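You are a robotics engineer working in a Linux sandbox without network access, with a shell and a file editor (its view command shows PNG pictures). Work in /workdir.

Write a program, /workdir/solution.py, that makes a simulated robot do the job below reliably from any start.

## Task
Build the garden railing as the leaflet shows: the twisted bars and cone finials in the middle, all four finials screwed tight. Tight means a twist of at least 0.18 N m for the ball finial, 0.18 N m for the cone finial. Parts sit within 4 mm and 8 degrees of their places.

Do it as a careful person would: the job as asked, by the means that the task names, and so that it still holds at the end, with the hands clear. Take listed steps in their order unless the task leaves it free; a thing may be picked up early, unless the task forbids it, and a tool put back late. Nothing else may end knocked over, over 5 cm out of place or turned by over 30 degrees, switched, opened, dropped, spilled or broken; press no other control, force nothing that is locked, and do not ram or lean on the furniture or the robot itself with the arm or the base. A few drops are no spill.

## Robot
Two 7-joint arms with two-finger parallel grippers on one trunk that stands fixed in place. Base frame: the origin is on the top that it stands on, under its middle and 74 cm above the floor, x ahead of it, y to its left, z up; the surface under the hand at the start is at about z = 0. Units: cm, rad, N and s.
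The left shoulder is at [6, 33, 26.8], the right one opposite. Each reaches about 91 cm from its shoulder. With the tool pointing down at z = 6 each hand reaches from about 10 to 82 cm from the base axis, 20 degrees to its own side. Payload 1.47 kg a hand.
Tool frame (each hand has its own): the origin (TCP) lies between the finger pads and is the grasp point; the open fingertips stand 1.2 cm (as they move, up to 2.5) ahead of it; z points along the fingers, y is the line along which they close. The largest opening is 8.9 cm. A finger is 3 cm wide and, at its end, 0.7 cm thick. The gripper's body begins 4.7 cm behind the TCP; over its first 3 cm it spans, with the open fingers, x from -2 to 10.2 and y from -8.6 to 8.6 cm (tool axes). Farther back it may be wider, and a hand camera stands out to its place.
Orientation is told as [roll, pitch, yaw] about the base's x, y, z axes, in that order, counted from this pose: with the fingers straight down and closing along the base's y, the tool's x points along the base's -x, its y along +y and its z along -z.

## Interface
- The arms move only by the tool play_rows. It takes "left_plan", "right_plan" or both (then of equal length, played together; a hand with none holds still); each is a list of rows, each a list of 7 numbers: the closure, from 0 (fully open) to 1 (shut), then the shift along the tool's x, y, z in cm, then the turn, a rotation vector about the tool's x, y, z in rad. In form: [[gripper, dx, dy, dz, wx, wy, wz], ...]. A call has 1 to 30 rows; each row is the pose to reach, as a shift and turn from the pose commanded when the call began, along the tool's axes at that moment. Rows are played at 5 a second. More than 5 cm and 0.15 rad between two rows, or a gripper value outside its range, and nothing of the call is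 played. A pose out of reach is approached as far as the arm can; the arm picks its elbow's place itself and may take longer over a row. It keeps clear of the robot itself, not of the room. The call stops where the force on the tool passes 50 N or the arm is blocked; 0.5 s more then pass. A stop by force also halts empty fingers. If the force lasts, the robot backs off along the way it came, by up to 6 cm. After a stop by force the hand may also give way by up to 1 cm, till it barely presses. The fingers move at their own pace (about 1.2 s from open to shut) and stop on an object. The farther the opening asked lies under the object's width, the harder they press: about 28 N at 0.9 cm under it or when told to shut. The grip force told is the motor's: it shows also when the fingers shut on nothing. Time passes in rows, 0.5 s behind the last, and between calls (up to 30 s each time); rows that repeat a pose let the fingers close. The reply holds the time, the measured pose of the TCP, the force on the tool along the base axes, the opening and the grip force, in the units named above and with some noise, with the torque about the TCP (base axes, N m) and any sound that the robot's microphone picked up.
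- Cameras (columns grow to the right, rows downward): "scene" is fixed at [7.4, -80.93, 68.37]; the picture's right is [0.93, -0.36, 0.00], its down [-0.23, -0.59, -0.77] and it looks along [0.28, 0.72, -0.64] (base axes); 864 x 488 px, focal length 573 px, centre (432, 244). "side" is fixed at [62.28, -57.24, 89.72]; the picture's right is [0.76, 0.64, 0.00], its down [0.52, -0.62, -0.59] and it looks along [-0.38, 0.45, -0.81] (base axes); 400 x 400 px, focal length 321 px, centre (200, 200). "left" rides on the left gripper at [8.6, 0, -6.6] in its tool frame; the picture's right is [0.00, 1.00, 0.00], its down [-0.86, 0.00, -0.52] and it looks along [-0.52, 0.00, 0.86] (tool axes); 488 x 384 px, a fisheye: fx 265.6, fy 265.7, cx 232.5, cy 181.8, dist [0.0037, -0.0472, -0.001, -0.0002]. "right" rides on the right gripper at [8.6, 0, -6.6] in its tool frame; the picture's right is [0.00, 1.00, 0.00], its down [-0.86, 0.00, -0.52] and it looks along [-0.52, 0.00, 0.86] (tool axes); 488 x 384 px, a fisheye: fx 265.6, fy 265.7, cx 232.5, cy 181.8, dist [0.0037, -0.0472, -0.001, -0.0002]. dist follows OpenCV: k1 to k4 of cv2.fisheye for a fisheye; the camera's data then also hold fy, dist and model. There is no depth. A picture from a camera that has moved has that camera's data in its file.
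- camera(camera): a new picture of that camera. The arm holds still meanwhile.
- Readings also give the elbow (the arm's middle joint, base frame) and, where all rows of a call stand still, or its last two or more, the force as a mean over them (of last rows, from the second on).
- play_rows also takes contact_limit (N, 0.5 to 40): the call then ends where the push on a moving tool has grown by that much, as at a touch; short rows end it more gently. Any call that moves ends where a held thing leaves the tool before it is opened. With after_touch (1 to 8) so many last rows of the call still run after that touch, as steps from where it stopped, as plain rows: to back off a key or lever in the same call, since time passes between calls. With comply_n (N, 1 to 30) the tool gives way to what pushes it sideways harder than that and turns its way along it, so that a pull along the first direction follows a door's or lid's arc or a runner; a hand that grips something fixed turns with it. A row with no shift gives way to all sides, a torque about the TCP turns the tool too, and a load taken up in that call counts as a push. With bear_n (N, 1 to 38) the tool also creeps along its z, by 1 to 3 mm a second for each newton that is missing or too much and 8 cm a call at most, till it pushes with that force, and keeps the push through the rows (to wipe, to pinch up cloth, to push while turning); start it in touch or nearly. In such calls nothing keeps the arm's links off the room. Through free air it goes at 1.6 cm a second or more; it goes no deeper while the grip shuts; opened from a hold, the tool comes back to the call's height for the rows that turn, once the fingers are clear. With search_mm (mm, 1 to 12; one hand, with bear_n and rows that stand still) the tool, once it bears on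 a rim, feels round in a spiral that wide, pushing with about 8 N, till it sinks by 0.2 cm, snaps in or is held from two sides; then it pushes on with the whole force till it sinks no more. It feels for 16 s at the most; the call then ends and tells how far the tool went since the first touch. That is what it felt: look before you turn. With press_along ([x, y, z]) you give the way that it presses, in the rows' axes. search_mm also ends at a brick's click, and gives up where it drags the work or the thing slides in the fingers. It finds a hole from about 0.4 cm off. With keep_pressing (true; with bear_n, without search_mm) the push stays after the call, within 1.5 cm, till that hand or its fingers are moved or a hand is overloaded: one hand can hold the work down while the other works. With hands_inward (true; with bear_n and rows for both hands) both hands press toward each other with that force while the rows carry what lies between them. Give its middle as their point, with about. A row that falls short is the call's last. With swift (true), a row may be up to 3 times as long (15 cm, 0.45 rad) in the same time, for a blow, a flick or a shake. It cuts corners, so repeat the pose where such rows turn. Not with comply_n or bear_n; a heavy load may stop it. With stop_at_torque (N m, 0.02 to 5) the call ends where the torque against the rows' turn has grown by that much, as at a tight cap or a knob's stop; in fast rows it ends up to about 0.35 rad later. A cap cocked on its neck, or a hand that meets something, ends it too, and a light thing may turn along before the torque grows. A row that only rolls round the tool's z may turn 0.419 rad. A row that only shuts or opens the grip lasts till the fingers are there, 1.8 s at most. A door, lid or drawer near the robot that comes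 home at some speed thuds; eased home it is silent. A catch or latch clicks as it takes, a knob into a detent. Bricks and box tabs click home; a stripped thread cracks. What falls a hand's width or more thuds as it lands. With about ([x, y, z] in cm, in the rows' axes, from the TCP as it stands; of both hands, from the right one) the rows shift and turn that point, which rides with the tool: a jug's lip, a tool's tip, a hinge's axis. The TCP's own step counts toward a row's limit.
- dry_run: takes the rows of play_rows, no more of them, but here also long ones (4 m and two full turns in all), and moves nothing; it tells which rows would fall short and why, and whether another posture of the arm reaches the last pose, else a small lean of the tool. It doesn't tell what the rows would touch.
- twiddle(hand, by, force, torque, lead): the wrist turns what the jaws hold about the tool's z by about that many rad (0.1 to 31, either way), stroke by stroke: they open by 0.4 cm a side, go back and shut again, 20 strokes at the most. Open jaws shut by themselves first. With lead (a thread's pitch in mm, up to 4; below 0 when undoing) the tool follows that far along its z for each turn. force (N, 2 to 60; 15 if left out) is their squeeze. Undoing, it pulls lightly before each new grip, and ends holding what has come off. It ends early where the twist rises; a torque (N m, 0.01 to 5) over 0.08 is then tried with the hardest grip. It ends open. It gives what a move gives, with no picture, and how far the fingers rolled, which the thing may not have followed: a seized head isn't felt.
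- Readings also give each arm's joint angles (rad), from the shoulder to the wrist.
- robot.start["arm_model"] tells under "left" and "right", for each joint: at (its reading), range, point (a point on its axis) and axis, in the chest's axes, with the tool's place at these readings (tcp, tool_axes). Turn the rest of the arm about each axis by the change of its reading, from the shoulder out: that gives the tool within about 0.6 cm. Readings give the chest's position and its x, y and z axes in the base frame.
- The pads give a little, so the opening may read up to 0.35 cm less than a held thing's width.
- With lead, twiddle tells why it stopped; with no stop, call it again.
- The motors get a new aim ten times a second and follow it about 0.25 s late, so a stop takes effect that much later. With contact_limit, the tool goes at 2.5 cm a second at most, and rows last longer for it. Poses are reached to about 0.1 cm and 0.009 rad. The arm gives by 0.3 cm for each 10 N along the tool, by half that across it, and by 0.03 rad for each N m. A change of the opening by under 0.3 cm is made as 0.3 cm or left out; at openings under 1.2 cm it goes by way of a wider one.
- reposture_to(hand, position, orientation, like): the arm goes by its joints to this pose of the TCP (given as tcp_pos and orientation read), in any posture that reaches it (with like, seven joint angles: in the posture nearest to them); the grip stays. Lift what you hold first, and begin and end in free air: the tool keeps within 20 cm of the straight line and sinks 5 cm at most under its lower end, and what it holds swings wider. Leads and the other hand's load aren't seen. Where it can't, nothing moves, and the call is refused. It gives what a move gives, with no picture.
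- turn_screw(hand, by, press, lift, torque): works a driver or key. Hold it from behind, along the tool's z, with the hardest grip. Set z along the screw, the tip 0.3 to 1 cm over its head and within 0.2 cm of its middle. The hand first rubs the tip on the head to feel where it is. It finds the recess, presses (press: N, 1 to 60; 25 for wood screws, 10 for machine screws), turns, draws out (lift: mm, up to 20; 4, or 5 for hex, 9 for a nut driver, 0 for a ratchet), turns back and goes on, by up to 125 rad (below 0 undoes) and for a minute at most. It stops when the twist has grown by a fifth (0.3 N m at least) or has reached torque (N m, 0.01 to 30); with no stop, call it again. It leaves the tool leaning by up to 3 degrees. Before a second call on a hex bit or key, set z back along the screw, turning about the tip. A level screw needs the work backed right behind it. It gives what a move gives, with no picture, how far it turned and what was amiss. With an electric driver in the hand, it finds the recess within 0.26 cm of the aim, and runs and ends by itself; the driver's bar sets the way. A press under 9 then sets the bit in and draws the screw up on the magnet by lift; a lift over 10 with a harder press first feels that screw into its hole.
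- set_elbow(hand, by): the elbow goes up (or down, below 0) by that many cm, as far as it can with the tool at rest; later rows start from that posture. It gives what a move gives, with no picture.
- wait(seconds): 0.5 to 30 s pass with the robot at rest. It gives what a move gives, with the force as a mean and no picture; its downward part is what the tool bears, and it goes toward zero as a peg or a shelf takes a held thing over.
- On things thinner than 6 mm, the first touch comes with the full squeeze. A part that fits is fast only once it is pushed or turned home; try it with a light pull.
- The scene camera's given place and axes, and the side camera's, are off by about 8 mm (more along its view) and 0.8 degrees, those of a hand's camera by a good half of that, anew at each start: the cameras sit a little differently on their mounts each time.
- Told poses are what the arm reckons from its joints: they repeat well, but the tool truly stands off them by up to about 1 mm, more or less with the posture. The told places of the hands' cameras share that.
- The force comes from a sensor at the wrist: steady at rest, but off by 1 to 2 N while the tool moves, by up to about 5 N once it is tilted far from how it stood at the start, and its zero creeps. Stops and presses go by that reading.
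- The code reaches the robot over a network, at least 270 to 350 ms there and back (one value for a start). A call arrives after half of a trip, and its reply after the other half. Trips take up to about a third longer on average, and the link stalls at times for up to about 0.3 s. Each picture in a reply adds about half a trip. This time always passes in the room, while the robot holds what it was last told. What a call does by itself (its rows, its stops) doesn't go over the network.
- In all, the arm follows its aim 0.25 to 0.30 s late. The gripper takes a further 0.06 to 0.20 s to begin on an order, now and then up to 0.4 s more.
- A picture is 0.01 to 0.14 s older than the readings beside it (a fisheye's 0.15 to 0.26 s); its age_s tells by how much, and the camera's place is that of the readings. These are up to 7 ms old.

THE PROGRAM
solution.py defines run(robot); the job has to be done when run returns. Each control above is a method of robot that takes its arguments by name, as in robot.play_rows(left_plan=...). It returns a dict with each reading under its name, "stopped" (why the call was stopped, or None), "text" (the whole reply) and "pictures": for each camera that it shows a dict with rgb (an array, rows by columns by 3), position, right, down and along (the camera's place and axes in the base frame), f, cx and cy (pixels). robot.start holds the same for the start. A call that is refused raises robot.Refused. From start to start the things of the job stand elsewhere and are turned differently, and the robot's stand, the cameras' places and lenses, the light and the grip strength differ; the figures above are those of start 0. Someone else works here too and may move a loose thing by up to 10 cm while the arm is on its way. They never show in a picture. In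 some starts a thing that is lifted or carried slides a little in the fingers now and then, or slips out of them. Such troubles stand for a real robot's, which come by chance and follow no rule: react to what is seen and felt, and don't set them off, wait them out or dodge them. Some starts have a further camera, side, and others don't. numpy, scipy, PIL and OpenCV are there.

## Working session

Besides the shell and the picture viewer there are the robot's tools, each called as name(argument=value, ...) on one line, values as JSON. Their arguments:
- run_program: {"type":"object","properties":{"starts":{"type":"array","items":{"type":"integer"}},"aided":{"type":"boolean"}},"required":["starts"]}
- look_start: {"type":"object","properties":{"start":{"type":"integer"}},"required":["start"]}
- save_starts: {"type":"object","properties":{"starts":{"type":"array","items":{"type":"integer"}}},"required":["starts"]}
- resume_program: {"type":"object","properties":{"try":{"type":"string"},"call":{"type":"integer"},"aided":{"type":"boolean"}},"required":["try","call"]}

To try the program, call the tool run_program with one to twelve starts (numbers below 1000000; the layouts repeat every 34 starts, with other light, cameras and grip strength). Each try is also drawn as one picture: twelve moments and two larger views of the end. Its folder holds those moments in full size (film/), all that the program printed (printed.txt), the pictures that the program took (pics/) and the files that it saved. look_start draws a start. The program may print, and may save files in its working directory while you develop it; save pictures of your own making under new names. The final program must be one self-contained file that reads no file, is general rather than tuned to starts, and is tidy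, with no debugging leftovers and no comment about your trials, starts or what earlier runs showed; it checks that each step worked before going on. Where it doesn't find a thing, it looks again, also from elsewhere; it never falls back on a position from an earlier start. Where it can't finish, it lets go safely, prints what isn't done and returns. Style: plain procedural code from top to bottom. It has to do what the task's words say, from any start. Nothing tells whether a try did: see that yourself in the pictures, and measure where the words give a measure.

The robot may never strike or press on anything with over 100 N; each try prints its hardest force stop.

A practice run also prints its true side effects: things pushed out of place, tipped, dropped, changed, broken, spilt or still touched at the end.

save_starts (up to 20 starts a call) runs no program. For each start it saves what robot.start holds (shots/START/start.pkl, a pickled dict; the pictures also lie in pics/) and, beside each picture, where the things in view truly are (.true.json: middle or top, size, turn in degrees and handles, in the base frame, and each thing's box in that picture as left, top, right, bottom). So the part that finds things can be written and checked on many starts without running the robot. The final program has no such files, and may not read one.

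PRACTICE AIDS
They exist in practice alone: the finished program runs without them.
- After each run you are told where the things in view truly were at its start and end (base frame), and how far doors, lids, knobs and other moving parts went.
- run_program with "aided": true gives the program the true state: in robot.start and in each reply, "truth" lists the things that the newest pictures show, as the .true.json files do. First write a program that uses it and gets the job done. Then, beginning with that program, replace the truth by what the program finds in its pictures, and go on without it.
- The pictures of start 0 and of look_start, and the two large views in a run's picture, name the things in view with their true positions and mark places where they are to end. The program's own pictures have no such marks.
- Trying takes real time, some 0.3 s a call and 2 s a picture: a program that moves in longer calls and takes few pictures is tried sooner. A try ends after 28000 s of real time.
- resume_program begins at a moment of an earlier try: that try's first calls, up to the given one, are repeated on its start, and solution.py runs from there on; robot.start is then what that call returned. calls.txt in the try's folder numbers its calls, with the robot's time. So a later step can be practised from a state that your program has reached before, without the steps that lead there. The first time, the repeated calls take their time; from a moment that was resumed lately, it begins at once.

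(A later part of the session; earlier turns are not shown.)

```bash
cd /workdir; ls; ls dev tmp; wc -l dev/*; cat dev/build.sh; cat dev/p1_shapes.py
```

```text
data
dev
pics
runs
shots
solution.py
start0
tmp
dev:
base0.py
base1.py
build.sh
e1.py
e2.py
e3.py
e4.py
e5.py
e6.py
e7.py
exp_common.py
hooks.py
p1_shapes.py
p2_motion.py
p3_vision.py
p4_find.py
p5_steps.py
parts.txt
vis0.py

tmp:
a.png
b.png
c1.py
crop.py
diag.py
env.py
f1.py
f2.py
ikemu.py
kin.py
lg.sh
lint.py
log.sh
m_foot.py
m_parts.py
mk_truth.py
mont.py
o1.txt
o2.txt
p1.txt
p2.txt
pics.py
plan_all.py
plan_test.py
reach.py
rep.py
show.py
t1.py
t10.py
t11.py
t12.py
t2.py
t3.py
t4.py
t5.py
t6.py
t7.py
t8.py
t9.py
    26 dev/base0.py
    45 dev/base1.py
     2 dev/build.sh
    43 dev/e1.py
    49 dev/e2.py
    41 dev/e3.py
    19 dev/e4.py
    49 dev/e5.py
    40 dev/e6.py
    40 dev/e7.py
    36 dev/exp_common.py
    40 dev/hooks.py
   218 dev/p1_shapes.py
   398 dev/p2_motion.py
   202 dev/p3_vision.py
   503 dev/p4_find.py
   597 dev/p5_steps.py
     1 dev/parts.txt
   106 dev/vis0.py
  2455 total
#!/bin/bash
cd /workdir/dev; cat p1_shapes.py p2_motion.py p3_vision.py hooks.py p4_find.py p5_steps.py "$@" > ../solution.py
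"""Builds the garden railing of the leaflet with two arms and their hand cameras.

Order of work: twisted bars, plain bars, straight rail, knuckles, scrolled rail, cone finials, ball finials.
Every part is located by fitting its outline to pictures, measured again in the fingers, and checked in its place.
Lengths are in cm, angles in rad. A pose is a 4 x 4 matrix in the base frame.
"""
import cv2
import numpy as np
from scipy.spatial.transform import Rotation

HANDS = ("left", "right")
S = {}  # what the program knows: robot, readings, commanded poses, camera mounts and the things on the table


class Stuck(Exception):
    """A step cannot be done."""


class Astray(Exception):
    """A thing is not where it was thought to be, or a move did not go as planned."""


# ---------------------------------------------------------------- poses

UP = np.array([0.0, 0.0, 1.0])
DOWNWARD = np.diag([-1.0, 1.0, -1.0])


def turn(vector):
    return cv2.Rodrigues(np.asarray(vector, float))[0]


def turn_vector(matrix):
    return Rotation.from_matrix(matrix).as_rotvec()


def pose(place=(0, 0, 0), axes=None):
    result = np.eye(4)
    result[:3, 3] = place
    if axes is not None:
        result[:3, :3] = axes
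    return result


def flat_pose(x, y, z, yaw):
    return pose((x, y, z), turn((0, 0, yaw)))


def tool_pose(place, yaw, pitch=0.0, roll=0.0):
    return pose(place, turn((0, 0, yaw)) @ turn((0, pitch, 0)) @ turn((roll, 0, 0)) @ DOWNWARD)


def inverse(frame):
    return np.linalg.inv(frame)


def apply(frame, points):
    return np.asarray(points, float) @ frame[:3, :3].T + frame[:3, 3]


def shifted(frame, by):
    return pose(frame[:3, 3] + by, frame[:3, :3])


def raised(frame, by):
    return shifted(frame, UP * by)


def nudged(frame, six):
    """The frame, shifted along and turned about its own axes."""
    return frame @ pose(six[:3], turn(six[3:6]))


def between(first, second, share):
    step = turn_vector(first[:3, :3].T @ second[:3, :3])
    return pose(first[:3, 3] * (1 - share) + second[:3, 3] * share, first[:3, :3] @ turn(step * share))


def apart(first, second):
    """Distance and angle between two poses."""
    return norm(first[:3, 3] - second[:3, 3]), norm(turn_vector(first[:3, :3].T @ second[:3, :3]))


def norm(vector):
    return float(np.linalg.norm(vector))


def wrap(angle, period=2 * np.pi):
    return (angle + period / 2) % period - period / 2


def heading(vector):
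    return float(np.arctan2(vector[1], vector[0]))


def lean(frame):
    return float(np.arccos(np.clip(frame[2, 2], -1, 1)))


# ---------------------------------------------------------------- shapes of the parts

SOCKET_X = (-12.0, -4.0, 4.0, 12.0)
SOCKET_TOP, SOCKET_FLOOR = 4.6, 1.2
BAR_BODY, BAR_LENGTH, PIN_RADIUS = 13.5, 19.0, 0.4
RAIL_THICK, KNUCKLE_HIGH = 0.8, 3.0
BLOCK_X, BLOCK_TOP, BLOCK_FLOOR = (-7.5, -2.5, 2.5, 7.5), 4.0, 0.8
LEAFLET_SIDE = [(-9.5, 0.1), (9.1, 26.5), (9.3, 26.3)]
SCROLL = [(13.9, 0), (14.7, 0.2), (15.3, 0.75), (15.6, 1.6), (15.45, 2.4), (14.95, 2.95), (14.3, 3.17), (13.7, 2.95),
          (13.3, 2.45), (13.2, 2)]
# Edge colours weigh the rise of R, G and B from a part to the wood round it; the fourth number weighs any change.
IRON, COPPER, BRASS = (1, 0.3, -0.3, 0), (-0.7, 1.2, 0.8, 0), (0, -0.25, 1.6, 0)
STEEL, MIRROR, HOLE = (0, 0, 0, 1), (0, 0, 0, 0), (0.6, 0.7, 0.7, 0)
BARS, RAILS, FINIALS = ("twisted", "plain"), ("straight", "scrolled"), ("cone", "ball")
PROFILES = {  # (radius, height) from the foot up
    "knuckle": [(0.91, 0), (1.12, 0.5), (1.28, 1), (1.35, 1.5), (1.28, 2), (1.12, 2.5), (0.91, 3)],
    "ball": [(1.15, 0), (1.15, 0.3), (0.72, 0.92), (0.7, 1.2), (0.88, 1.5), (1.13, 1.8), (1.31, 2.2), (1.35, 2.55),
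             (1.28, 3), (1.11, 3.3), (0.86, 3.6), (0.52, 3.8), (0.1, 3.9)],
    "cone": [(1.15, 0), (1.15, 0.3), (0.72, 0.9), (0.71, 1.2), (0.92, 1.5), (1.18, 1.8), (1.29, 2.1), (1.27, 2.4),
             (1.08, 3), (0.9, 3.5), (0.13, 5.5)],
}


def rectangle(half_x, half_y, x=0.0, y=0.0):
    return [(x - half_x, y - half_y), (x + half_x, y - half_y), (x + half_x, y + half_y), (x - half_x, y + half_y)]


def circle(radius, count=24, x=0.0, y=0.0):
    return [(x + radius * np.cos(a), y + radius * np.sin(a)) for a in np.arange(count) * 2 * np.pi / count]


def level(polygon, z):
    return np.array([[x, y, z] for x, y in polygon], float)


def prism(polygon, low, high):
    return np.vstack([level(polygon, low), level(polygon, high)])


def lathed(profile):
    return [np.vstack([level(circle(a[0]), a[1]), level(circle(b[0]), b[1])]) for a, b in zip(profile, profile[1:])]


def shape(solids, holes=(), colours=None, rim_colour=HOLE):
    """Convex solids with their edge colours, and holes as (rim, lower rim or None)."""
    pieces = [*solids, *[rim for hole in holes for rim in hole if rim is not None]]
    ends = np.cumsum([0] + [len(piece) for piece in pieces])
    index = iter(np.arange(a, b) for a, b in zip(ends, ends[1:]))
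    colours = list(colours or [IRON] * len(solids)) + [rim_colour] * (len(pieces) - len(solids))
    return {"points": np.vstack(pieces), "solids": [next(index) for _ in solids],
            "holes": [[None if rim is None else next(index) for rim in hole] for hole in holes],
            "colours": np.repeat(np.float32(colours), np.diff(ends), axis=0)}


def joined(parts):
    """One shape from (shape, pose) pairs, without their holes."""
    return shape([apply(frame, model["points"][index]) for model, frame in parts for index in model["solids"]], (),
                 [model["colours"][index[0]] for model, _ in parts for index in model["solids"]])


def make_shapes():
    feet = [prism([(x - 1.48, -5), (x, -6.77), (x + 1.48, -5), (x + 1.48, 5), (x, 6.77), (x - 1.48, 5)], 0, 0.9)
            for x in (-14.04, 14.04)]
    sockets = [prism(rectangle(1.3, 1.3, x), 2.6, SOCKET_TOP) for x in SOCKET_X]
    rail_holes = [(level(circle(0.48, 16, x), RAIL_THICK), level(circle(0.48, 16, x), 0)) for x in SOCKET_X]
    scrolls = [prism(SCROLL, -1.2, 1.2)[:, [0, 2, 1]] * (side, 1, 1) for side in (1, -1)]
    square = rectangle(0.6, 0.6)
    rings = [level(rectangle(0.53, 0.53), 4.2 + k / 2) @ turn((0, 0, k * np.pi / 8)).T for k in range(17)]
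    twist = [prism(square, 0, 4.2), prism(square, 12.2, BAR_BODY), *[np.vstack(pair) for pair in zip(rings, rings[1:])]]
    pin = [prism(circle(PIN_RADIUS, 16), BAR_BODY, BAR_LENGTH - 1), prism(circle(PIN_RADIUS, 20), BAR_LENGTH - 1, BAR_LENGTH)]
    shapes = {
        "foot": shape([prism(rectangle(16, 1.6), 0.9, 2.6), *feet, *sockets],
                      [(level(rectangle(0.68, 0.68, x), SOCKET_TOP), None) for x in SOCKET_X]),
        "plain": shape([prism(square, 0, BAR_BODY), *pin], (), [IRON, MIRROR, STEEL]),
        "twisted": shape([*twist, *pin], (), [IRON] * len(twist) + [MIRROR, STEEL]),
        "straight": shape([prism(rectangle(13.8, 1.2), 0, RAIL_THICK)], rail_holes),
        "scrolled": shape([prism(rectangle(13.9, 1.2), 0, RAIL_THICK), *scrolls], rail_holes),
        "pin": shape(pin, [(level(circle(PIN_RADIUS, 20), BAR_LENGTH), None)], [MIRROR, STEEL], STEEL),
        "block": shape([prism(rectangle(10.5, 3.75), 0, BLOCK_TOP)], (), [STEEL]),
        "leaflet": shape([np.array([(x, y, z) for x in (-21, 21) for y, z in LEAFLET_SIDE])], (), [STEEL]),
    }
    for kind, profile in PROFILES.items():
        holes = [(level(circle(0.46), KNUCKLE_HIGH), None)] if kind == "knuckle" else []
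        shapes[kind] = shape(lathed(profile), holes, [COPPER if kind == "knuckle" else BRASS] * (len(profile) - 1))
    return shapes


SHAPES = make_shapes()
COUNTS = {"twisted": 2, "plain": 2, "straight": 1, "scrolled": 1, "knuckle": 4, "cone": 2, "ball": 2}
MIDDLES = {"foot": 0, "block": 0, "leaflet": 0, "twisted": 8, "plain": 8, "straight": 0.4, "scrolled": 0.4, "knuckle": 1.5, "ball": 2, "cone": 2.1}
BOXES = {  # what the hands keep clear of: (middle, half sizes, rounding, and any roll) in the thing's own frame
    "foot": [((0, 0, 2.3), (16, 1.6, 2.3), 0), ((-14, 0, 0.5), (1.5, 6.8, 0.5), 0), ((14, 0, 0.5), (1.5, 6.8, 0.5), 0)],
    **{kind: [((0, 0, 6.7), (0.1, 0.1, 6.1), 0.65), ((0, 0, 16), (0, 0, 2.65), 0.45)] for kind in BARS},
    "straight": [((0, 0, 0.4), (13.8, 1.2, 0.4), 0)],
    "scrolled": [((0, 0, 0.4), (14, 1.2, 0.4), 0), *[((x, 0, 1.6), (1.2, 1.2, 1.6), 0) for x in (-14.4, 14.4)]],
    "knuckle": [((0, 0, 1.5), (0, 0, 0.4), 1.35)],
    "ball": [((0, 0, 1.7), (0, 0, 0.9), 1.35)],
    "cone": [((0, 0, 1.6), (0, 0, 0.8), 1.3), ((0, 0, 4), (0, 0, 0.9), 0.7)],
    "block": [((0, 0, 2), (10.5, 3.75, 2), 0)],
    "rest": [((0, 0, 0.6), (8.6, 8.2, 0.6), 0)],
    "leaflet": [((0, 1.4, 12.2), (21.4, 16.2, 2), 0.15, 0.958), ((0, 5, 8), (21, 4.5, 8), 0.7)],
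}


def tip_ahead(gap):
    """How far the fingertips stand ahead of the TCP at this opening."""
    return 5.5 * np.sqrt(1 - (gap / 11 - 0.16) ** 2) - 3.0


def finger_solids(gap):
    tip, inner = tip_ahead(gap), gap / 2
    finger = [prism(rectangle(1.5, 0.35, 0, inner + 0.35), tip - 1.6, tip),
              prism(rectangle(1.5, 0.7, 0, inner + 0.7), tip - 4.5, tip - 1.6),
              np.vstack([level(rectangle(1.5, 1.0, 0, inner + 1.3), tip - 4.3),
                         level(rectangle(1.5, 2.0, 0, inner + 2.2), tip - 7.3)])]
    return [piece * (1, side, 1) for piece in finger for side in (1, -1)]


PALM = np.vstack([level(rectangle(2, 4.2), -4.7), level(rectangle(2.3, 5.2), -8), level(rectangle(3.7, 4.5), -13)])
```

```bash
cd /workdir; cat dev/p2_motion.py
```

```text
# ---------------------------------------------------------------- arms: kinematics and clearance

OPEN = 8.88
SLIP = 3.3  # how far a bar may have slid down in the fingers
PARKED = np.array([0, -0.6, 0, 1.6, 0, 1.2, 0])
STANCES = [(0, 0), (0.5, 0), (-0.5, 0), (1.1, 0), (-1.1, 0), (0, 2.7), (0, -2.7), (0, 1.9), (0, -1.9)]  # see postures
LENS = pose((8.6, 0, -6.6), np.array([[0, 1, 0], [-0.8559, 0, -0.5172], [-0.5172, 0, 0.8559]]).T)


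def load_arms(start):
    for hand in HANDS:
        model = start["arm_model"][hand]
        axes = np.array(model["axis"], float)
        axes /= np.linalg.norm(axes, axis=1)[:, None]
        left, _, right = np.linalg.svd(np.array(model["tool_axes"], float).T)
        S["arm"][hand] = {"axes": axes, "cross": np.array([np.cross(np.eye(3), axis) for axis in axes]),
                          "points": np.array(model["point"], float), "at": np.array(model["at"], float),
                          "range": np.array(model["range"], float), "tool": pose(model["tcp"], left @ right),
                          "chest": np.array(start["chest position"], float)}


def shoulder(hand):
    return S["arm"][hand]["points"][0] + S["arm"][hand]["chest"]


def chain(hand, joints):
    """For each row of joint angles: a point on every joint axis, the axes, and the tool's pose."""
    arm = S["arm"][hand]
    axes, place = np.tile(np.eye(3), (len(joints), 1, 1)), np.tile(arm["chest"], (len(joints), 1))
    points, directions = [], []
    for k in range(7):
        point, cross, angle = arm["points"][k], arm["cross"][k], (joints[:, k] - arm["at"][k])[:, None, None]
        points.append(axes @ point + place)
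        directions.append(axes @ arm["axes"][k])
        axes = axes @ (np.eye(3) + np.sin(angle) * cross + (1 - np.cos(angle)) * (cross @ cross))
        place = points[-1] - axes @ point
    tools = np.tile(np.eye(4), (len(joints), 1, 1))
    tools[:, :3, :3], tools[:, :3, 3] = axes, place
    return np.stack(points, 1), np.stack(directions, 1), tools @ arm["tool"]


def solve(hand, joints, goals, rounds, weights=np.ones(7)):
    """Damped least squares from the given angles; returns the angles and whether they reach the goals."""
    joints = joints.copy()
    for _ in range(rounds + 1):
        points, axes, tools = chain(hand, joints)
        miss = np.hstack([(goals[:, :3, 3] - tools[:, :3, 3]) / 30,
                          turn_vector(goals[:, :3, :3] @ tools[:, :3, :3].transpose(0, 2, 1))])
        jacobian = np.concatenate([np.cross(axes, tools[:, None, :3, 3] - points) / 30, axes], 2)
        weighted = jacobian * weights[:, None]
        square = jacobian.transpose(0, 2, 1) @ weighted + 2e-4 * np.eye(6)
        step = (weighted @ np.linalg.solve(square, miss[:, :, None]))[:, :, 0]
        joints += step * np.minimum(1, 0.5 / np.maximum(abs(step).max(1), 1e-9))[:, None]
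    return joints, np.linalg.norm(miss, axis=1) < 0.004


def slack(hand, joints):
    """How far each posture is from a joint's end or from a stretched elbow."""
    ends = S["arm"][hand]["range"]
    return np.minimum(np.minimum(joints - ends[:, 0], ends[:, 1] - joints).min(-1), joints[..., 3] - 0.42)


def postures(hand, goals, swivel, flip):
    """Elbow-up postures for the goals, with the upper arm's roll held at the swivel, or else the forearm's at the flip."""
    arm = S["arm"][hand]
    joints = np.tile([0, -0.2, swivel, 2.4 if flip else 1.9, flip, -0.8 if flip else 1.4, 0], (len(goals), 1))
    wrist, now = goals[:, :3, 3] - 20 * goals[:, :3, 2] - shoulder(hand), chain(hand, joints)[2][:, :3, 3] - shoulder(hand)
    joints[:, 0] = wrap(np.arctan2(wrist[:, 1], wrist[:, 0]) - np.arctan2(now[:, 1], now[:, 0])) * arm["axes"][0, 2]
    _, axes, tools = chain(hand, joints)
    twist = tools[:, :3, :3].transpose(0, 2, 1) @ goals[:, :3, :3]
    joints[:, 6] = (np.arctan2(twist[:, 1, 0] - twist[:, 0, 1], twist[:, 0, 0] + twist[:, 1, 1])
                    * (axes[:, 6] * tools[:, :3, 2]).sum(1))
    joints, good = solve(hand, joints, goals, 16, np.array([1, 1, flip != 0, 1, flip == 0, 1, 1.0]))
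    joints[:, ::2] = wrap(joints[:, ::2])
    return joints, good


def follow(hand, joints, starts, goals, steps):
    """The postures that the arm passes on straight tool moves, and whether it gets through."""
    passed, good = [], np.ones(len(joints), bool)
    spin = turn_vector(starts[:, :3, :3].transpose(0, 2, 1) @ goals[:, :3, :3])
    for share in np.arange(1, steps + 1) / steps:
        now = starts * (1 - share) + goals * share
        now[:, :3, :3] = starts[:, :3, :3] @ Rotation.from_rotvec(spin * share).as_matrix()
        before = joints
        joints, reached = solve(hand, joints, now, 3)
        good &= reached & (abs(joints - before).max(1) < 0.7) & (slack(hand, joints) > 0.06)
        passed.append(joints)
    return np.stack(passed, 1), good


def hand_spheres(gap):
    """Spheres (x, y, z, radius) that cover the gripper, in the tool frame."""
    tip, inner = tip_ahead(gap), gap / 2
    spheres = [(x, side * (inner + out), tip - back, radius) for side in (1, -1)
               for out, back, radius, xs in ((0.35, 0.35, 0.36, (-1.2, -0.4, 0.4, 1.2)), (0.35, 1.1, 0.4, (-1.15, 0, 1.15)),
                                             (0.7, 2.2, 0.8, (-0.85, 0.85)), (0.7, 3.5, 0.9, (-0.8, 0.8)),
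                                             (1.4, 5.0, 1.4, (-0.6, 0.6)), (2.8, 6.6, 1.9, (0,)))
               for x in xs]
    spheres += [(0, y, -6.7, 2.1) for y in (-3, -1, 1, 3)] + [(0, y, -10, 3.2) for y in (-3.2, 0, 3.2)]
    spheres += [(0, 0, z, 4.6) for z in (-13.5, -18, -22, -26)] + [(0, y, -15, 1.6) for y in (-5.2, 5.2)]
    spheres += [(-3.9, y, z, 1.7) for y in (-0.9, 0.9) for z in (-8.7, -11)]
    spheres += [(8.8, 0, -7.1, 2.3), (6.6, 0, -9.4, 1.4), (4.6, 0, -10.9, 1.4)]
    return np.array(spheres, float)


def load_spheres(kind, held):
    """Spheres that cover a part held at this pose in the tool frame."""
    if kind in PROFILES:
        own = np.array([(0, 0, z, r) for r, z in PROFILES[kind] if r - 0.3 < z < PROFILES[kind][-1][1] - r + 0.3])
    elif kind in BARS:
        own = np.array([(0, 0, z, 0.7) for z in np.linspace(0.7 - SLIP, 18.3, 16)])
    else:
        own = [(x, y, 0.4, 0.45) for x in np.linspace(-13.4, 13.4, 21) for y in (-0.8, 0.8)]
        own = np.array(own + [(x, 0, 1.7, 1.7) for x in (-14, 14) if kind == "scrolled"])
    return np.column_stack([apply(held, own[:, :3]), own[:, 3]])


def link_spheres(points, axes):
    """Spheres along forearm and wrist (the first seven) and upper arm, for the output of chain."""
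    base, elbow, wrist = points[:, 1], points[:, 3], points[:, 5]
    centres = [wrist, wrist + 5 * axes[:, 5], wrist - 5 * axes[:, 5]]
    centres += [wrist + (elbow - wrist) * share for share in (0.2, 0.4, 0.6, 0.8)]
    centres += [elbow + 4 * axes[:, 3], elbow - 4 * axes[:, 3], elbow * 0.7 + base * 0.3, elbow * 0.4 + base * 0.6]
    return np.stack(centres, 1), np.array([5.5, 5, 5, 6.5, 6.5, 7, 7.5, 7, 7, 7.5, 7.5])


def other(hand):
    return HANDS[1 - HANDS.index(hand)]


def column(hand):
    """The arm's base, with the distance that the robot keeps from it."""
    base = shoulder(hand)
    return [(pose(base * (1, 1, 0.2)), (0, 0, 5.3), 7.7), (pose(base * (1, 1, 0.7)), (0, 0, 9), 7.0),
            (pose(base * (1, 1, 0) + (-7, 0, 3.5)), (2, 1, 1), 1.5)]


def fixtures(skip=()):
    """Rounded boxes (frame, half sizes, rounding) for the things on the table, the walls and the robot's post."""
    boxes = [(pose((0, 0, 4)), (0, 0, 4), 5.5), (pose((-3, 0, 10)), (6, 2, 0.5), 2), (pose((-6, 0, 45)), (4, 0, 35), 3)]
    for thing in S["things"]:
        if not any(thing is left_out for left_out in skip) and thing["pose"] is not None:
            boxes += [(thing["pose"] @ pose(middle, turn((sum(roll), 0, 0))), half, rounding)
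                      for middle, half, rounding, *roll in BOXES[thing["kind"]]]
    return boxes + S["room"]


def obstacles(hand, skip=(), alone=False):
    """The fixtures and the other arm, as it stands or, for a hand that works alone, as it is parked."""
    points, axes, tools = chain(other(hand), (PARKED if alone else joints_now(other(hand)))[None])
    centres, radii = link_spheres(points, axes)
    margin = 6.7 if alone or S["parked"][other(hand)] else 1
    arm = [(pose(centre), (0, 0, 0), radius + margin) for centre, radius in zip([*centres[0], shoulder(other(hand))], [*radii, 7])]
    arm += [(frame, half, rounding + 1.5) for frame, half, rounding in column(other(hand))]
    return fixtures(skip) + arm + [(tools[0] @ pose((2.5, 0, -12)), (5, 5, 12), 4.5)]


def box_distance(boxes, centres):
    """Distance of each point from the nearest box."""
    nearest = np.full(centres.shape[:-1], np.inf, np.float32)
    centres = centres.astype(np.float32)
    for frame, half, rounding in boxes:
        out = abs((centres - np.float32(frame[:3, 3])) @ np.float32(frame[:3, :3])) - np.float32(half)
        inside = np.minimum(np.maximum(np.maximum(out[..., 0], out[..., 1]), out[..., 2]), 0)
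        np.maximum(out, 0, out=out)
        np.minimum(nearest, np.sqrt(np.einsum("...k,...k", out, out)) + inside - rounding, out=nearest)
    return nearest


def clearance(hand, joints, spheres, boxes, floor=0.0):
    """For each posture, the least room of the arm with these tool spheres; floor lowers the table for the fingers."""
    points, axes, tools = chain(hand, joints)
    links, link_radii = link_spheres(points, axes)
    centres = np.concatenate([spheres[:, :3] @ tools[:, :3, :3].transpose(0, 2, 1) + tools[:, None, :3, 3], links], 1)
    radii = np.concatenate([spheres[:, 3] + np.clip(-spheres[:, 2] - 3, 0, 10) * 0.06, link_radii + 0.8])
    lowered = floor * np.concatenate([spheres[:, 2] > -2.2, np.zeros(len(link_radii))])
    room = np.minimum(box_distance(boxes, centres), centres[..., 2] + lowered) - radii
    own = box_distance(column(hand), centres[:, :-6]) - radii[:-6]
    upper = (np.linalg.norm(centres[:, :len(spheres) + 3, None] - links[:, None, -4:], axis=3).min(2)
             - radii[:len(spheres) + 3] - 5)
    return np.minimum(room.min(1), np.minimum(own.min(1), upper.min(1)))


def failures(hand, option):
    """How often this hand has failed at the last pose of the option."""
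    gaps = [apart(tool, option["path"][-1]) for failed_hand, tool in S["failed"] if failed_hand == hand]
    return sum(distance < 2 and angle < 0.3 for distance, angle in gaps)


def blame(option):
    S["failed"].append((option["hand"], option["path"][-1]))


def choose(hand, options, gap, skip=(), alone=False, floor=1.5, stances=STANCES):
    """Ranks options {"path": tool poses, "cost": number} by whether the arm can follow them, and by their room."""
    spheres, boxes, ranked = hand_spheres(gap), obstacles(hand, skip, alone), {}
    options = [dict(option, cost=option["cost"] + 4 * failures(hand, option)) for option in options]
    for swivel, flip in stances:
        todo = [k for k in range(len(options)) if k not in ranked or ranked[k]["room"] < 1.0]
        if not todo:
            break
        paths = np.array([options[k]["path"] for k in todo])
        joints, good = postures(hand, paths[:, 0], swivel, flip)
        good &= slack(hand, joints) > 0.1
        todo, paths, passed = np.array(todo)[good], paths[good], joints[good][:, None]
        if not len(todo):
            continue
        good = np.ones(len(todo), bool)
        for leg in range(paths.shape[1] - 1):
            distance, angle = np.max([apart(path[leg], path[leg + 1]) for path in paths], 0)
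            steps = int(np.clip(max(distance / 2.5, angle / 0.25), 1, 8))
            more, through = follow(hand, passed[:, -1], paths[:, leg], paths[:, leg + 1], steps)
            passed, good = np.concatenate([passed, more], 1), good & through
        for k, row in zip(todo[good], passed[good]):
            room, ease = clearance(hand, row, spheres, boxes, floor).min(), slack(hand, row).min()
            score = 2 * min(room, 1.0) + 0.3 * min(room, 3.0) + 2 * min(ease, 0.4) - 0.3 * abs(swivel) - 0.2 * abs(flip) - options[k]["cost"]
            if k not in ranked or score > ranked[k]["score"]:
                ranked[k] = dict(options[k], hand=hand, joints=row[0], room=room, score=score)
    return sorted(ranked.values(), key=lambda option: -option["score"])


# ---------------------------------------------------------------- arms: moves

def keep(reply):
    S["reply"] = reply
    return reply


def reading(hand, name):
    return np.array(S["reply"][f"{hand}_{name}"], float)


def joints_now(hand):
    return reading(hand, "joint angles")


def gap_now(hand):
    return float(reading(hand, "finger_gap"))


def tool_now(hand):
    roll, pitch, yaw = reading(hand, "orientation")
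    return tool_pose(reading(hand, "tcp_pos"), yaw, pitch, roll)


def pause(seconds=0.5):
    return keep(S["robot"].wait(seconds=seconds))


def play(hand, poses, gap=None, **how):
    """Plays one row per pose. Returns why the call was stopped, or None."""
    if gap is not None:
        S["closure"][hand] = float(np.clip(1 - gap / OPEN, 0, 1))
    reply = keep(S["robot"].play_rows(**{f"{hand}_plan": rows_for(hand, poses)}, **how))
    distance, angle = apart(tool_now(hand), poses[-1])
    short = "bear_n" not in how and (distance > 0.6 or angle > 0.05)
    S["aim"][hand] = tool_now(hand) if reply["stopped"] or short or "bear_n" in how else poses[-1]
    debug_move(hand, reply, short)
    return reply["stopped"] or ("fell short" if short else None)


def slide(hand, goal, gap=None, step=2.5, **how):
    """A straight tool move. Returns why it was stopped, or None."""
    start = S["aim"][hand]
    distance, angle = apart(start, goal)
    count = int(np.ceil(max(distance / step, angle / 0.12, 1e-6)))
    poses = [between(start, goal, (k + 1) / count) for k in range(count)]
    for first in range(0, count, 24):
        stopped = play(hand, poses[first:first + 24], gap, **how)
        if stopped:
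            return stopped
    return None


def set_gap(hand, gap):
    play(hand, [S["aim"][hand]], gap)
    return gap_now(hand)


def hoists(hand, posture, tool, heights, spheres, boxes):
    """For each height a (tool pose, posture) that a straight and clear move up from this one leads to, or None."""
    inward = (shoulder(hand) - tool[:3, 3]) * (1, 1, 0)
    far, tops = norm(inward), []
    for height in heights:
        rise = max(height - tool[2, 3], 0)
        pull = np.clip(far - np.sqrt(max(60 ** 2 - max(height - 2, 0) ** 2, 400)) - 6, 0, rise) if far > 30 else -min(30 - far, rise)
        tops += [shifted(raised(tool, rise), inward / far * pull * share) for share in ((0, 0.5, 1) if far > 26 else (1, 0.5, 0))]
    tops = np.array(tops)
    passed, good = follow(hand, np.tile(posture, (len(tops), 1)), np.tile(tool, (len(tops), 1, 1)), tops, 8)
    good |= np.linalg.norm(tops[:, :3, 3] - tool[:3, 3], axis=1) < 0.01
    room = clearance(hand, np.vstack([posture, *passed]), spheres, boxes)
    good &= room[1:].reshape(len(tops), -1).min(1) > min(room[0] - 0.2, 1.0)
    return [next(((tops[n], passed[n, -1]) for n in range(k, k + 3) if good[n]), None) for k in range(0, len(tops), 3)]


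def swing_room(hand, postures, spheres, boxes):
    """The least room on joint moves through the postures; less of it is asked for close to a cramped first or last one."""
    passed = np.vstack([np.linspace(a, b, int(4 + 9 * abs(b - a).max())) for a, b in zip(postures, postures[1:])])
    room = clearance(hand, passed, spheres, boxes)
    excused = [0.8 - room[end] - 4 * abs(passed - passed[end]).max(1) for end in (0, -1)]
    return (room + np.maximum(np.maximum(*excused), 0)).min()


def route(hand, joints, goal, load, detour):
    """A clear way to a posture: up, across by the joints, down. Returns the top of the way up and the postures across, or None."""
    gap = max(gap_now(hand), OPEN * (1 - S["closure"][hand]))
    spheres = hand_spheres(gap) if load is None else np.vstack([hand_spheres(gap), load])
    boxes, start = obstacles(hand), S["aim"][hand]
    heights = [h for h in range(8, 60, 4) if h > min(start[2, 3], goal[2, 3]) - 4]
    ends = zip(hoists(hand, joints_now(hand), start, heights, spheres, boxes), hoists(hand, joints, goal, heights, spheres, boxes))
    ways = [(up[0], [up[1], down[1]]) for up, down in ends if up and down]
    detours = []
    for top, (first, last) in [ways[k] for k in S["dice"].integers(len(ways), size=60)] if ways else ():
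        via = (first + last) / 2 + S["dice"].normal(size=7) * (0.4, 0.4, 0.2, 0.4, 0.2, 0.4, 1.2)
        detours += [(top, [first, via, last])] * bool(slack(hand, via) > 0.1)
    best, least = None, 0.3
    for way in detours if detour else ways + detours:
        if least > (2.5 if detour or len(way[1]) == 2 else 1.0):
            break
        room = swing_room(hand, way[1], spheres, boxes)
        if room > least + 0.3:
            best, least = way, room
    return best


def swing(hand, joints):
    """Moves by the joints, in pieces so short that the robot takes the direct way. Returns whether it got there."""
    start = joints_now(hand)
    points, _, tools = chain(hand, np.linspace(start, joints, 9))
    places = tools[:, :3, 3]
    bulge = places - np.linspace(places[0], places[-1], 9)
    if np.linalg.norm(bulge, axis=1).max() > 14 or bulge[:, 2].min() < -3.5:
        return swing(hand, (start + joints) / 2) and swing(hand, joints)
    angles = Rotation.from_matrix(tools[-1, :3, :3] @ DOWNWARD).as_euler("xyz")
    try:
        reply = keep(S["robot"].reposture_to(hand=hand, position=places[-1].tolist(), orientation=angles.tolist(), like=joints.tolist()))
    except S["robot"].Refused:
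        debug("refused", start.round(1), joints.round(1))
        return False
    S["aim"][hand] = tool_now(hand) if reply["stopped"] else tools[-1]
    debug_move(hand, reply, False)
    return not reply["stopped"] and np.linalg.norm(chain(hand, joints_now(hand)[None])[0][0] - points[-1], axis=1).max() < 7


def travel(hand, option, load=None):
    """Takes the hand to the first pose of a ranked option. Returns whether it got there."""
    goal = option["path"][0]
    for attempt in range(3):
        way = route(hand, option["joints"], goal, load, attempt > 0)
        if way is None or load is not None and gap_now(hand) < 0.4:
            debug("no route")
            return False
        top, postures = way
        if len(postures) > 2: debug("detour", attempt)
        S["parked"][hand] = False
        if apart(top, S["aim"][hand])[0] > 0.3 and slide(hand, top, step=4):
            continue
        if all(swing(hand, posture) for posture in postures[1:]):
            return apart(S["aim"][hand], goal)[0] < 0.15 or not slide(hand, goal, step=4)
    return False


def rows_for(hand, poses):
    steps = [inverse(S["aim"][hand]) @ goal for goal in poses]
    return [[S["closure"][hand], *map(float, step[:3, 3]), *map(float, turn_vector(step[:3, :3]))] for step in steps]


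def in_reach(hand, poses):
    return not len(poses) or "every row is in reach" in S["robot"].dry_run(**{f"{hand}_plan": rows_for(hand, poses)})["text"]


def go(ranked, load=None, least=0.0, tries=6):
    """Travels to the best option that has room and a clear way, and returns it; None if there is none."""
    for option in [option for option in ranked if option["room"] > least][:tries]:
        arrived = travel(option["hand"], option, load)
        if load is not None and gap_now(option["hand"]) < 0.4:
            raise Astray("the part has left the fingers")
        if arrived and in_reach(option["hand"], option["path"][1:]):
            return option
        blame(option)
        debug("option failed", option["path"][0][:3, 3], option["room"])
    return None


def park(hand):
    """Folds the arm high over its own base."""
    joints = np.r_[PARKED[:6], np.clip(joints_now(hand)[6], -2.6, 2.6)]
    if not S["parked"][hand]:
        S["parked"][hand] = travel(hand, {"path": chain(hand, joints[None])[2], "joints": joints})
        debug("parked", hand, S["parked"][hand])


def employ(hand):
    park(other(hand))
    S["busy"] = hand
```

```bash
cd /workdir; cat dev/p3_vision.py; cat dev/hooks.py
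```

```text
# ---------------------------------------------------------------- pictures and outline fits

def make_view(picture, hand=None):
    left, _, right = np.linalg.svd(np.array([picture["right"], picture["down"], picture["along"]], float).T)
    view = {key: picture[key] for key in ("f", "fy", "cx", "cy", "dist", "rgb") if key in picture}
    view.update(hand=hand, told=pose(picture["position"], left @ right))
    view["eye"] = view["told"]
    view["image"] = cv2.GaussianBlur(np.float32(picture["rgb"]), (0, 0), 0.6)
    view["free"] = np.ones(view["image"].shape[:2], np.uint8)
    if hand:
        view.update(tool=tool_now(hand), gap=gap_now(hand), joints={each: joints_now(each) for each in HANDS})
        remount(view)
    return view


def remount(view):
    """Applies the hand's camera correction and masks the gripper and the dark corners of the lens."""
    view["eye"] = nudged(view["told"], S["mount"][view["hand"]])
    rows, columns = np.indices(view["free"].shape)
    lit = np.hypot(columns - view["cx"], rows - view["cy"]) < 0.96 * view["f"]
    gripper = [(shape([*finger_solids(view["gap"]), PALM]), view["tool"])]
    view["free"] = np.uint8(lit & ~covered(view, gripper, 5 if S["mount"][view["hand"]].any() else 31))


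def look(hand):
    return make_view(S["robot"].camera(camera=hand)["pictures"][hand], hand)


def project(view, points):
    local = (points - view["eye"][:3, 3]) @ view["eye"][:3, :3]
    if "dist" in view:
        radius = np.maximum(np.hypot(local[..., 0], local[..., 1]), 1e-9)
        angle = np.arctan2(radius, local[..., 2])
        square, k = np.minimum(angle, 1.2) ** 2, view["dist"]
        scale = angle * (1 + square * (k[0] + square * (k[1] + square * (k[2] + square * k[3])))) / radius
    else:
        scale = 1 / np.maximum(local[..., 2], 1e-3)
    return np.stack([view["f"] * local[..., 0] * scale + view["cx"],
                     view.get("fy", view["f"]) * local[..., 1] * scale + view["cy"]], -1)


def rays(view, pixels):
    plane = (np.asarray(pixels, float) - (view["cx"], view["cy"])) / (view["f"], view.get("fy", view["f"]))
    radius = np.maximum(np.linalg.norm(plane, axis=-1), 1e-9)
    angle = np.arctan(radius)
    if "dist" in view:
        k = view["dist"]
        for _ in range(8):
            square = np.minimum(angle, 1.2) ** 2
            angle = radius / (1 + square * (k[0] + square * (k[1] + square * (k[2] + square * k[3]))))
    local = np.concatenate([plane * (np.sin(angle) / radius)[..., None], np.cos(angle)[..., None]], -1)
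    return local @ view["eye"][:3, :3].T


def sample(image, pixels):
    pixels = np.float32(np.clip(pixels, -1e4, 1e4))
    return cv2.remap(image, pixels[..., 0], pixels[..., 1], cv2.INTER_LINEAR, borderMode=cv2.BORDER_CONSTANT)


def hull(view, points, index):
    """The corners of a convex solid that make its outline, in order."""
    out = points[index] - view["eye"][:3, 3]
    ahead = out.mean(0) / norm(out.mean(0))
    if (out @ ahead).min() < 0.2 or ahead @ view["eye"][:3, 2] < 0.05:
        return None
    right = np.cross(view["eye"][:3, 1], ahead)
    flat = np.stack([out @ right, out @ np.cross(ahead, right)], 1) / (out @ ahead)[:, None]
    return index[cv2.convexHull(np.float32(flat * 1000), returnPoints=False).ravel()]


def silhouette(view, points, model, zoom=1, hulls=None):
    mask = np.zeros(np.array(view["free"].shape) * zoom, np.uint8)
    shares = np.linspace(0, 1, 7)[None, :-1, None]
    for corners in hulls or [hull(view, points, index) for index in model["solids"]]:
        if corners is not None:
            line = points[corners][:, None] * (1 - shares) + points[np.roll(corners, -1)][:, None] * shares
            polygon = np.clip((project(view, line.reshape(-1, 3)) + 0.5) * zoom - 0.5, -1e4, 1e4)
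            cv2.fillPoly(mask, [np.int32(np.round(polygon * 16))], 1, cv2.LINE_8, 4)
    return mask


def covered(view, parts, margin=5):
    """The picture's pixels on or next to the given (shape, pose) pairs."""
    mask = np.zeros_like(view["free"])
    for model, frame in parts:
        mask |= silhouette(view, apply(frame, model["points"]), model)
    return cv2.dilate(mask, np.ones((margin, margin), np.uint8)) > 0


def without(view, parts):
    return dict(view, free=np.uint8((view["free"] > 0) & ~covered(view, parts)))


def stations(view, points, loop, step):
    """Evenly spaced places round a loop of corners: (corner, next corner, share, pixel, outward normal)."""
    after = np.roll(loop, -1)
    lengths = np.clip(np.linalg.norm(project(view, points[loop]) - project(view, points[after]), axis=1), 1e-6, 600)
    ends = np.r_[0, np.cumsum(lengths)]
    marks = np.arange(step / 2, ends[-1], step)
    k = np.searchsorted(ends, marks) - 1
    first, second, share = loop[k], after[k], ((marks - ends[k]) / lengths[k])[:, None]
    places = points[first] + (points[second] - points[first]) * share
    pixels = project(view, places)
    tangent = project(view, places + (points[second] - points[first]) * 1e-3) - pixels
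    return first, second, share, pixels, tangent[:, ::-1] * (1, -1) / np.maximum(np.hypot(*tangent.T), 1e-12)[:, None]


def within(polygon, pixels, margin):
    return np.array([cv2.pointPolygonTest(polygon, tuple(map(float, pixel)), True) > margin for pixel in pixels], bool)


def outline(view, points, model, step=2.5):
    """Stations on the visible outline and hole rims, each with the colour that rises outward across its edge."""
    hulls = [hull(view, points, index) for index in model["solids"]]
    pieces = [stations(view, points, corners, step) for corners in hulls if corners is not None]
    if not sum(len(piece[0]) for piece in pieces):
        return None
    marks = [np.concatenate(column) for column in zip(*pieces)]
    outside = marks[3][:, None] + marks[4][:, None] * np.array([[1.2], [3.0]])
    seen = sample(silhouette(view, points, model, 2, hulls), outside * 2 + 0.5).max(1) == 0
    pieces = [(*marks, model["colours"][marks[0]] * seen[:, None])]
    for rim, lower in model["holes"]:
        mouth = np.float32(project(view, points[rim]))
        if cv2.contourArea(mouth, True) > -8:
            continue
        marks, sign = stations(view, points, rim[::-1], step * 0.6), 1
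        if lower is not None:
            sign = np.where(within(np.float32(project(view, points[lower])), marks[3], 0), -1, 1)[:, None]
            below = stations(view, points, lower[::-1], step * 0.6)
            pieces.append((*below, -model["colours"][below[0]] * within(mouth, below[3], 1)[:, None]))
        pieces.append((*marks, model["colours"][marks[0]] * sign))
    marks = [np.concatenate(column) for column in zip(*pieces)]
    seen = marks[5].any(1) & (sample(view["free"], marks[3][:, None] + marks[4][:, None] * np.array([[-2.0], [3.0]])).min(1) > 0)
    return [column[seen] for column in marks] if seen.any() else None


def edge_offsets(view, pixels, normal, colours, reach):
    """How far along each normal the picture's edge lies, and how clear it is (0 to 1)."""
    offsets = np.arange(-reach - 1, reach + 1.01, 0.5)
    profile = sample(view["image"], pixels[:, None] + normal[:, None] * offsets[:, None])
    rise, offsets = profile[:, 2:] - profile[:, :-2], offsets[1:-1]
    slope = np.einsum("nkc,nc->nk", rise, colours[:, :3]) + np.linalg.norm(rise, axis=2) * colours[:, 3:]
    peaks = (slope[:, 1:-1] >= slope[:, 2:]) & (slope[:, 1:-1] >= slope[:, :-2])
    score = slope[:, 1:-1] * np.exp(-0.5 * (offsets[1:-1] / reach) ** 2) * peaks
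    k, rows = score.argmax(1) + 1, np.arange(len(score))
    before, peak, after = slope[rows, k - 1], slope[rows, k], slope[rows, k + 1]
    fine = np.clip(0.5 * (before - after) / np.minimum(before - 2 * peak + after, -1e-6), -1, 1)
    return offsets[k] + 0.5 * fine, np.clip(peak / 10, 0, 1) * (score.max(1) > 2.5)


def fit(arrange, model, spread, reaches=(8, 5, 3, 2, 2)):
    """Finds the numbers x for which arrange(x), a list of (view, pose of the model), matches the pictures' edges.

    spread says how far each number may be from zero. Returns x and the share of the outline that lies on edges.
    """
    spread = np.array(spread, float)
    x, quality = np.zeros(len(spread)), 0.0
    for reach in reaches:
        found = []
        for k, (view, frame) in enumerate(arrange(x)):
            marks = outline(view, apply(frame, model["points"]), model)
            if marks:
                first, second, share, pixels, normal, colours = marks
                offset, weight = edge_offsets(view, pixels, normal, colours, reach)
                own = model["points"][first] * (1 - share) + model["points"][second] * share
                found.append((k, own, normal, (pixels * normal).sum(1) + offset, weight))
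        if sum(len(entry[1]) for entry in found) < 8:
            return x, 0.0

        def misses(numbers):
            scene = arrange(numbers)
            return np.concatenate([(project(scene[k][0], apply(scene[k][1], own)) * normal).sum(1) - edge
                                   for k, own, normal, edge, _ in found])

        clear, miss = np.concatenate([entry[4] for entry in found]), misses(x)
        jacobian = np.stack([(misses(x + unit * 1e-4) - miss) / 1e-4 for unit in np.eye(len(x))], 1)
        step = np.zeros(len(x))
        for width in (reach, reach / 2, reach / 3, reach / 4, reach / 4):
            weight = clear / (1 + ((miss + jacobian @ step) / width) ** 2) ** 2
            step = -np.linalg.solve(jacobian.T @ (jacobian * weight[:, None]) + np.diag(spread ** -2),
                                    jacobian.T @ (weight * miss) + x / spread ** 2)
        x += step
        quality = float(np.mean((abs(miss + jacobian @ step) < 0.9) & (clear > 0)))
    return x, quality


def fit_pose(views, model, guess, spread, reaches=(8, 5, 3, 2, 2), about=None):
    """Fits a thing that stands still; spread is along and round the axes of the pose about (its own, if left out)."""
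    about = guess if about is None else about
    own = inverse(about) @ guess
    x, quality = fit(lambda x: [(view, nudged(about, x) @ own) for view in views], model, np.maximum(spread, 1e-5), reaches)
    return nudged(about, x) @ own, quality


def facing(point, distance, yaw, pitch=0.0, roll=0.0, right=0.0, down=-0.1):
    """The tool pose from which the camera sees the point at this distance and at this place in its picture."""
    tool = tool_pose((0, 0, 0), yaw, pitch, roll)
    eye = tool @ LENS
    direction = eye[:3, :3] @ (np.tan(right), np.tan(down), 1)
    return shifted(tool, point - direction / norm(direction) * distance - eye[:3, 3])


# DEV-BEGIN
import pickle, time
DEV = {"log": [], "pics": [], "t0": time.time(), "label": ""}
np.set_printoptions(precision=3, suppress=True, linewidth=200)
def debug(*a):
    with open("log.txt", "a") as f: print(f"[{S['reply']['clock']:.0f} p{len(DEV['pics'])}]", *a, file=f)
class Spy:
    def __init__(s, r): s.r = r; s.Refused = r.Refused; s.start = r.start
    def __getattr__(s, n):
        def f(**k):
            try: rep = getattr(s.r, n)(**k)
            except s.Refused as e:
                DEV["log"].append({"call": n, "args": k, "refused": str(e)}); raise
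            DEV["log"].append({a: b for a, b in rep.items() if a != "pictures"} | {"call": n, "args": k})
            if "truth" in rep: DEV["truth"] = rep["truth"]
            return rep
        return f
_look = look
def look(hand):
    v = _look(hand)
    DEV["pics"].append({k: x for k, x in v.items() if k not in ("image", "free", "rgb", "tints")} | {"joints": {h: joints_now(h) for h in HANDS}, "mount": S["mount"][hand].copy(), "label": DEV["label"], "call": len(DEV["log"]), "truth": DEV.get("truth")})
    return v
def debug_move(hand, r, short):
    if short or (r["stopped"] and "force on the tool changed" not in r["stopped"]) or "sound" in r["text"] or "heard" in r["text"]: say("MOVE", hand)
def say(tag,h):
    r=S['reply']; debug(tag,r[h+'_tcp_pos'],r[h+'_orientation'],'F',r[h+'_contact_force'],'gap',r[h+'_finger_gap'],*[l[:150] for l in r['text'].split('\n') if not l.startswith(('clock','left_','right_','chest')) and 'force on the tool changed' not in l and 'allow a turn' not in l])
def tr(name, near):
    T=[t for t in DEV.get('truth') or [] if name in t['name']]
    if T:
        t=min(T,key=lambda t:norm(np.array(t['centre'])-near)); debug('   TRUE',t['name'],t['centre'],t['foot_top_z'],t['yaw'],t['tilt'])
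def dev_count():
    DEV["n"] = DEV.get("n", 0) + 1
    if DEV["n"] > 3: raise Stuck("dev limit")
def label(t): DEV["label"] = t
def dev_save():
    pickle.dump({"log": DEV["log"], "pics": DEV["pics"], "start": {k: v for k, v in S["robot"].start.items() if k != "pictures"}, "S": {k: v for k, v in S.items() if k not in ("robot", "views")}}, open("data.pkl", "wb"))
    print("real time", round(time.time() - DEV["t0"]), "cpu", round(time.process_time()), "MB", __import__("resource").getrusage(0).ru_maxrss // 1024)
# DEV-END
```

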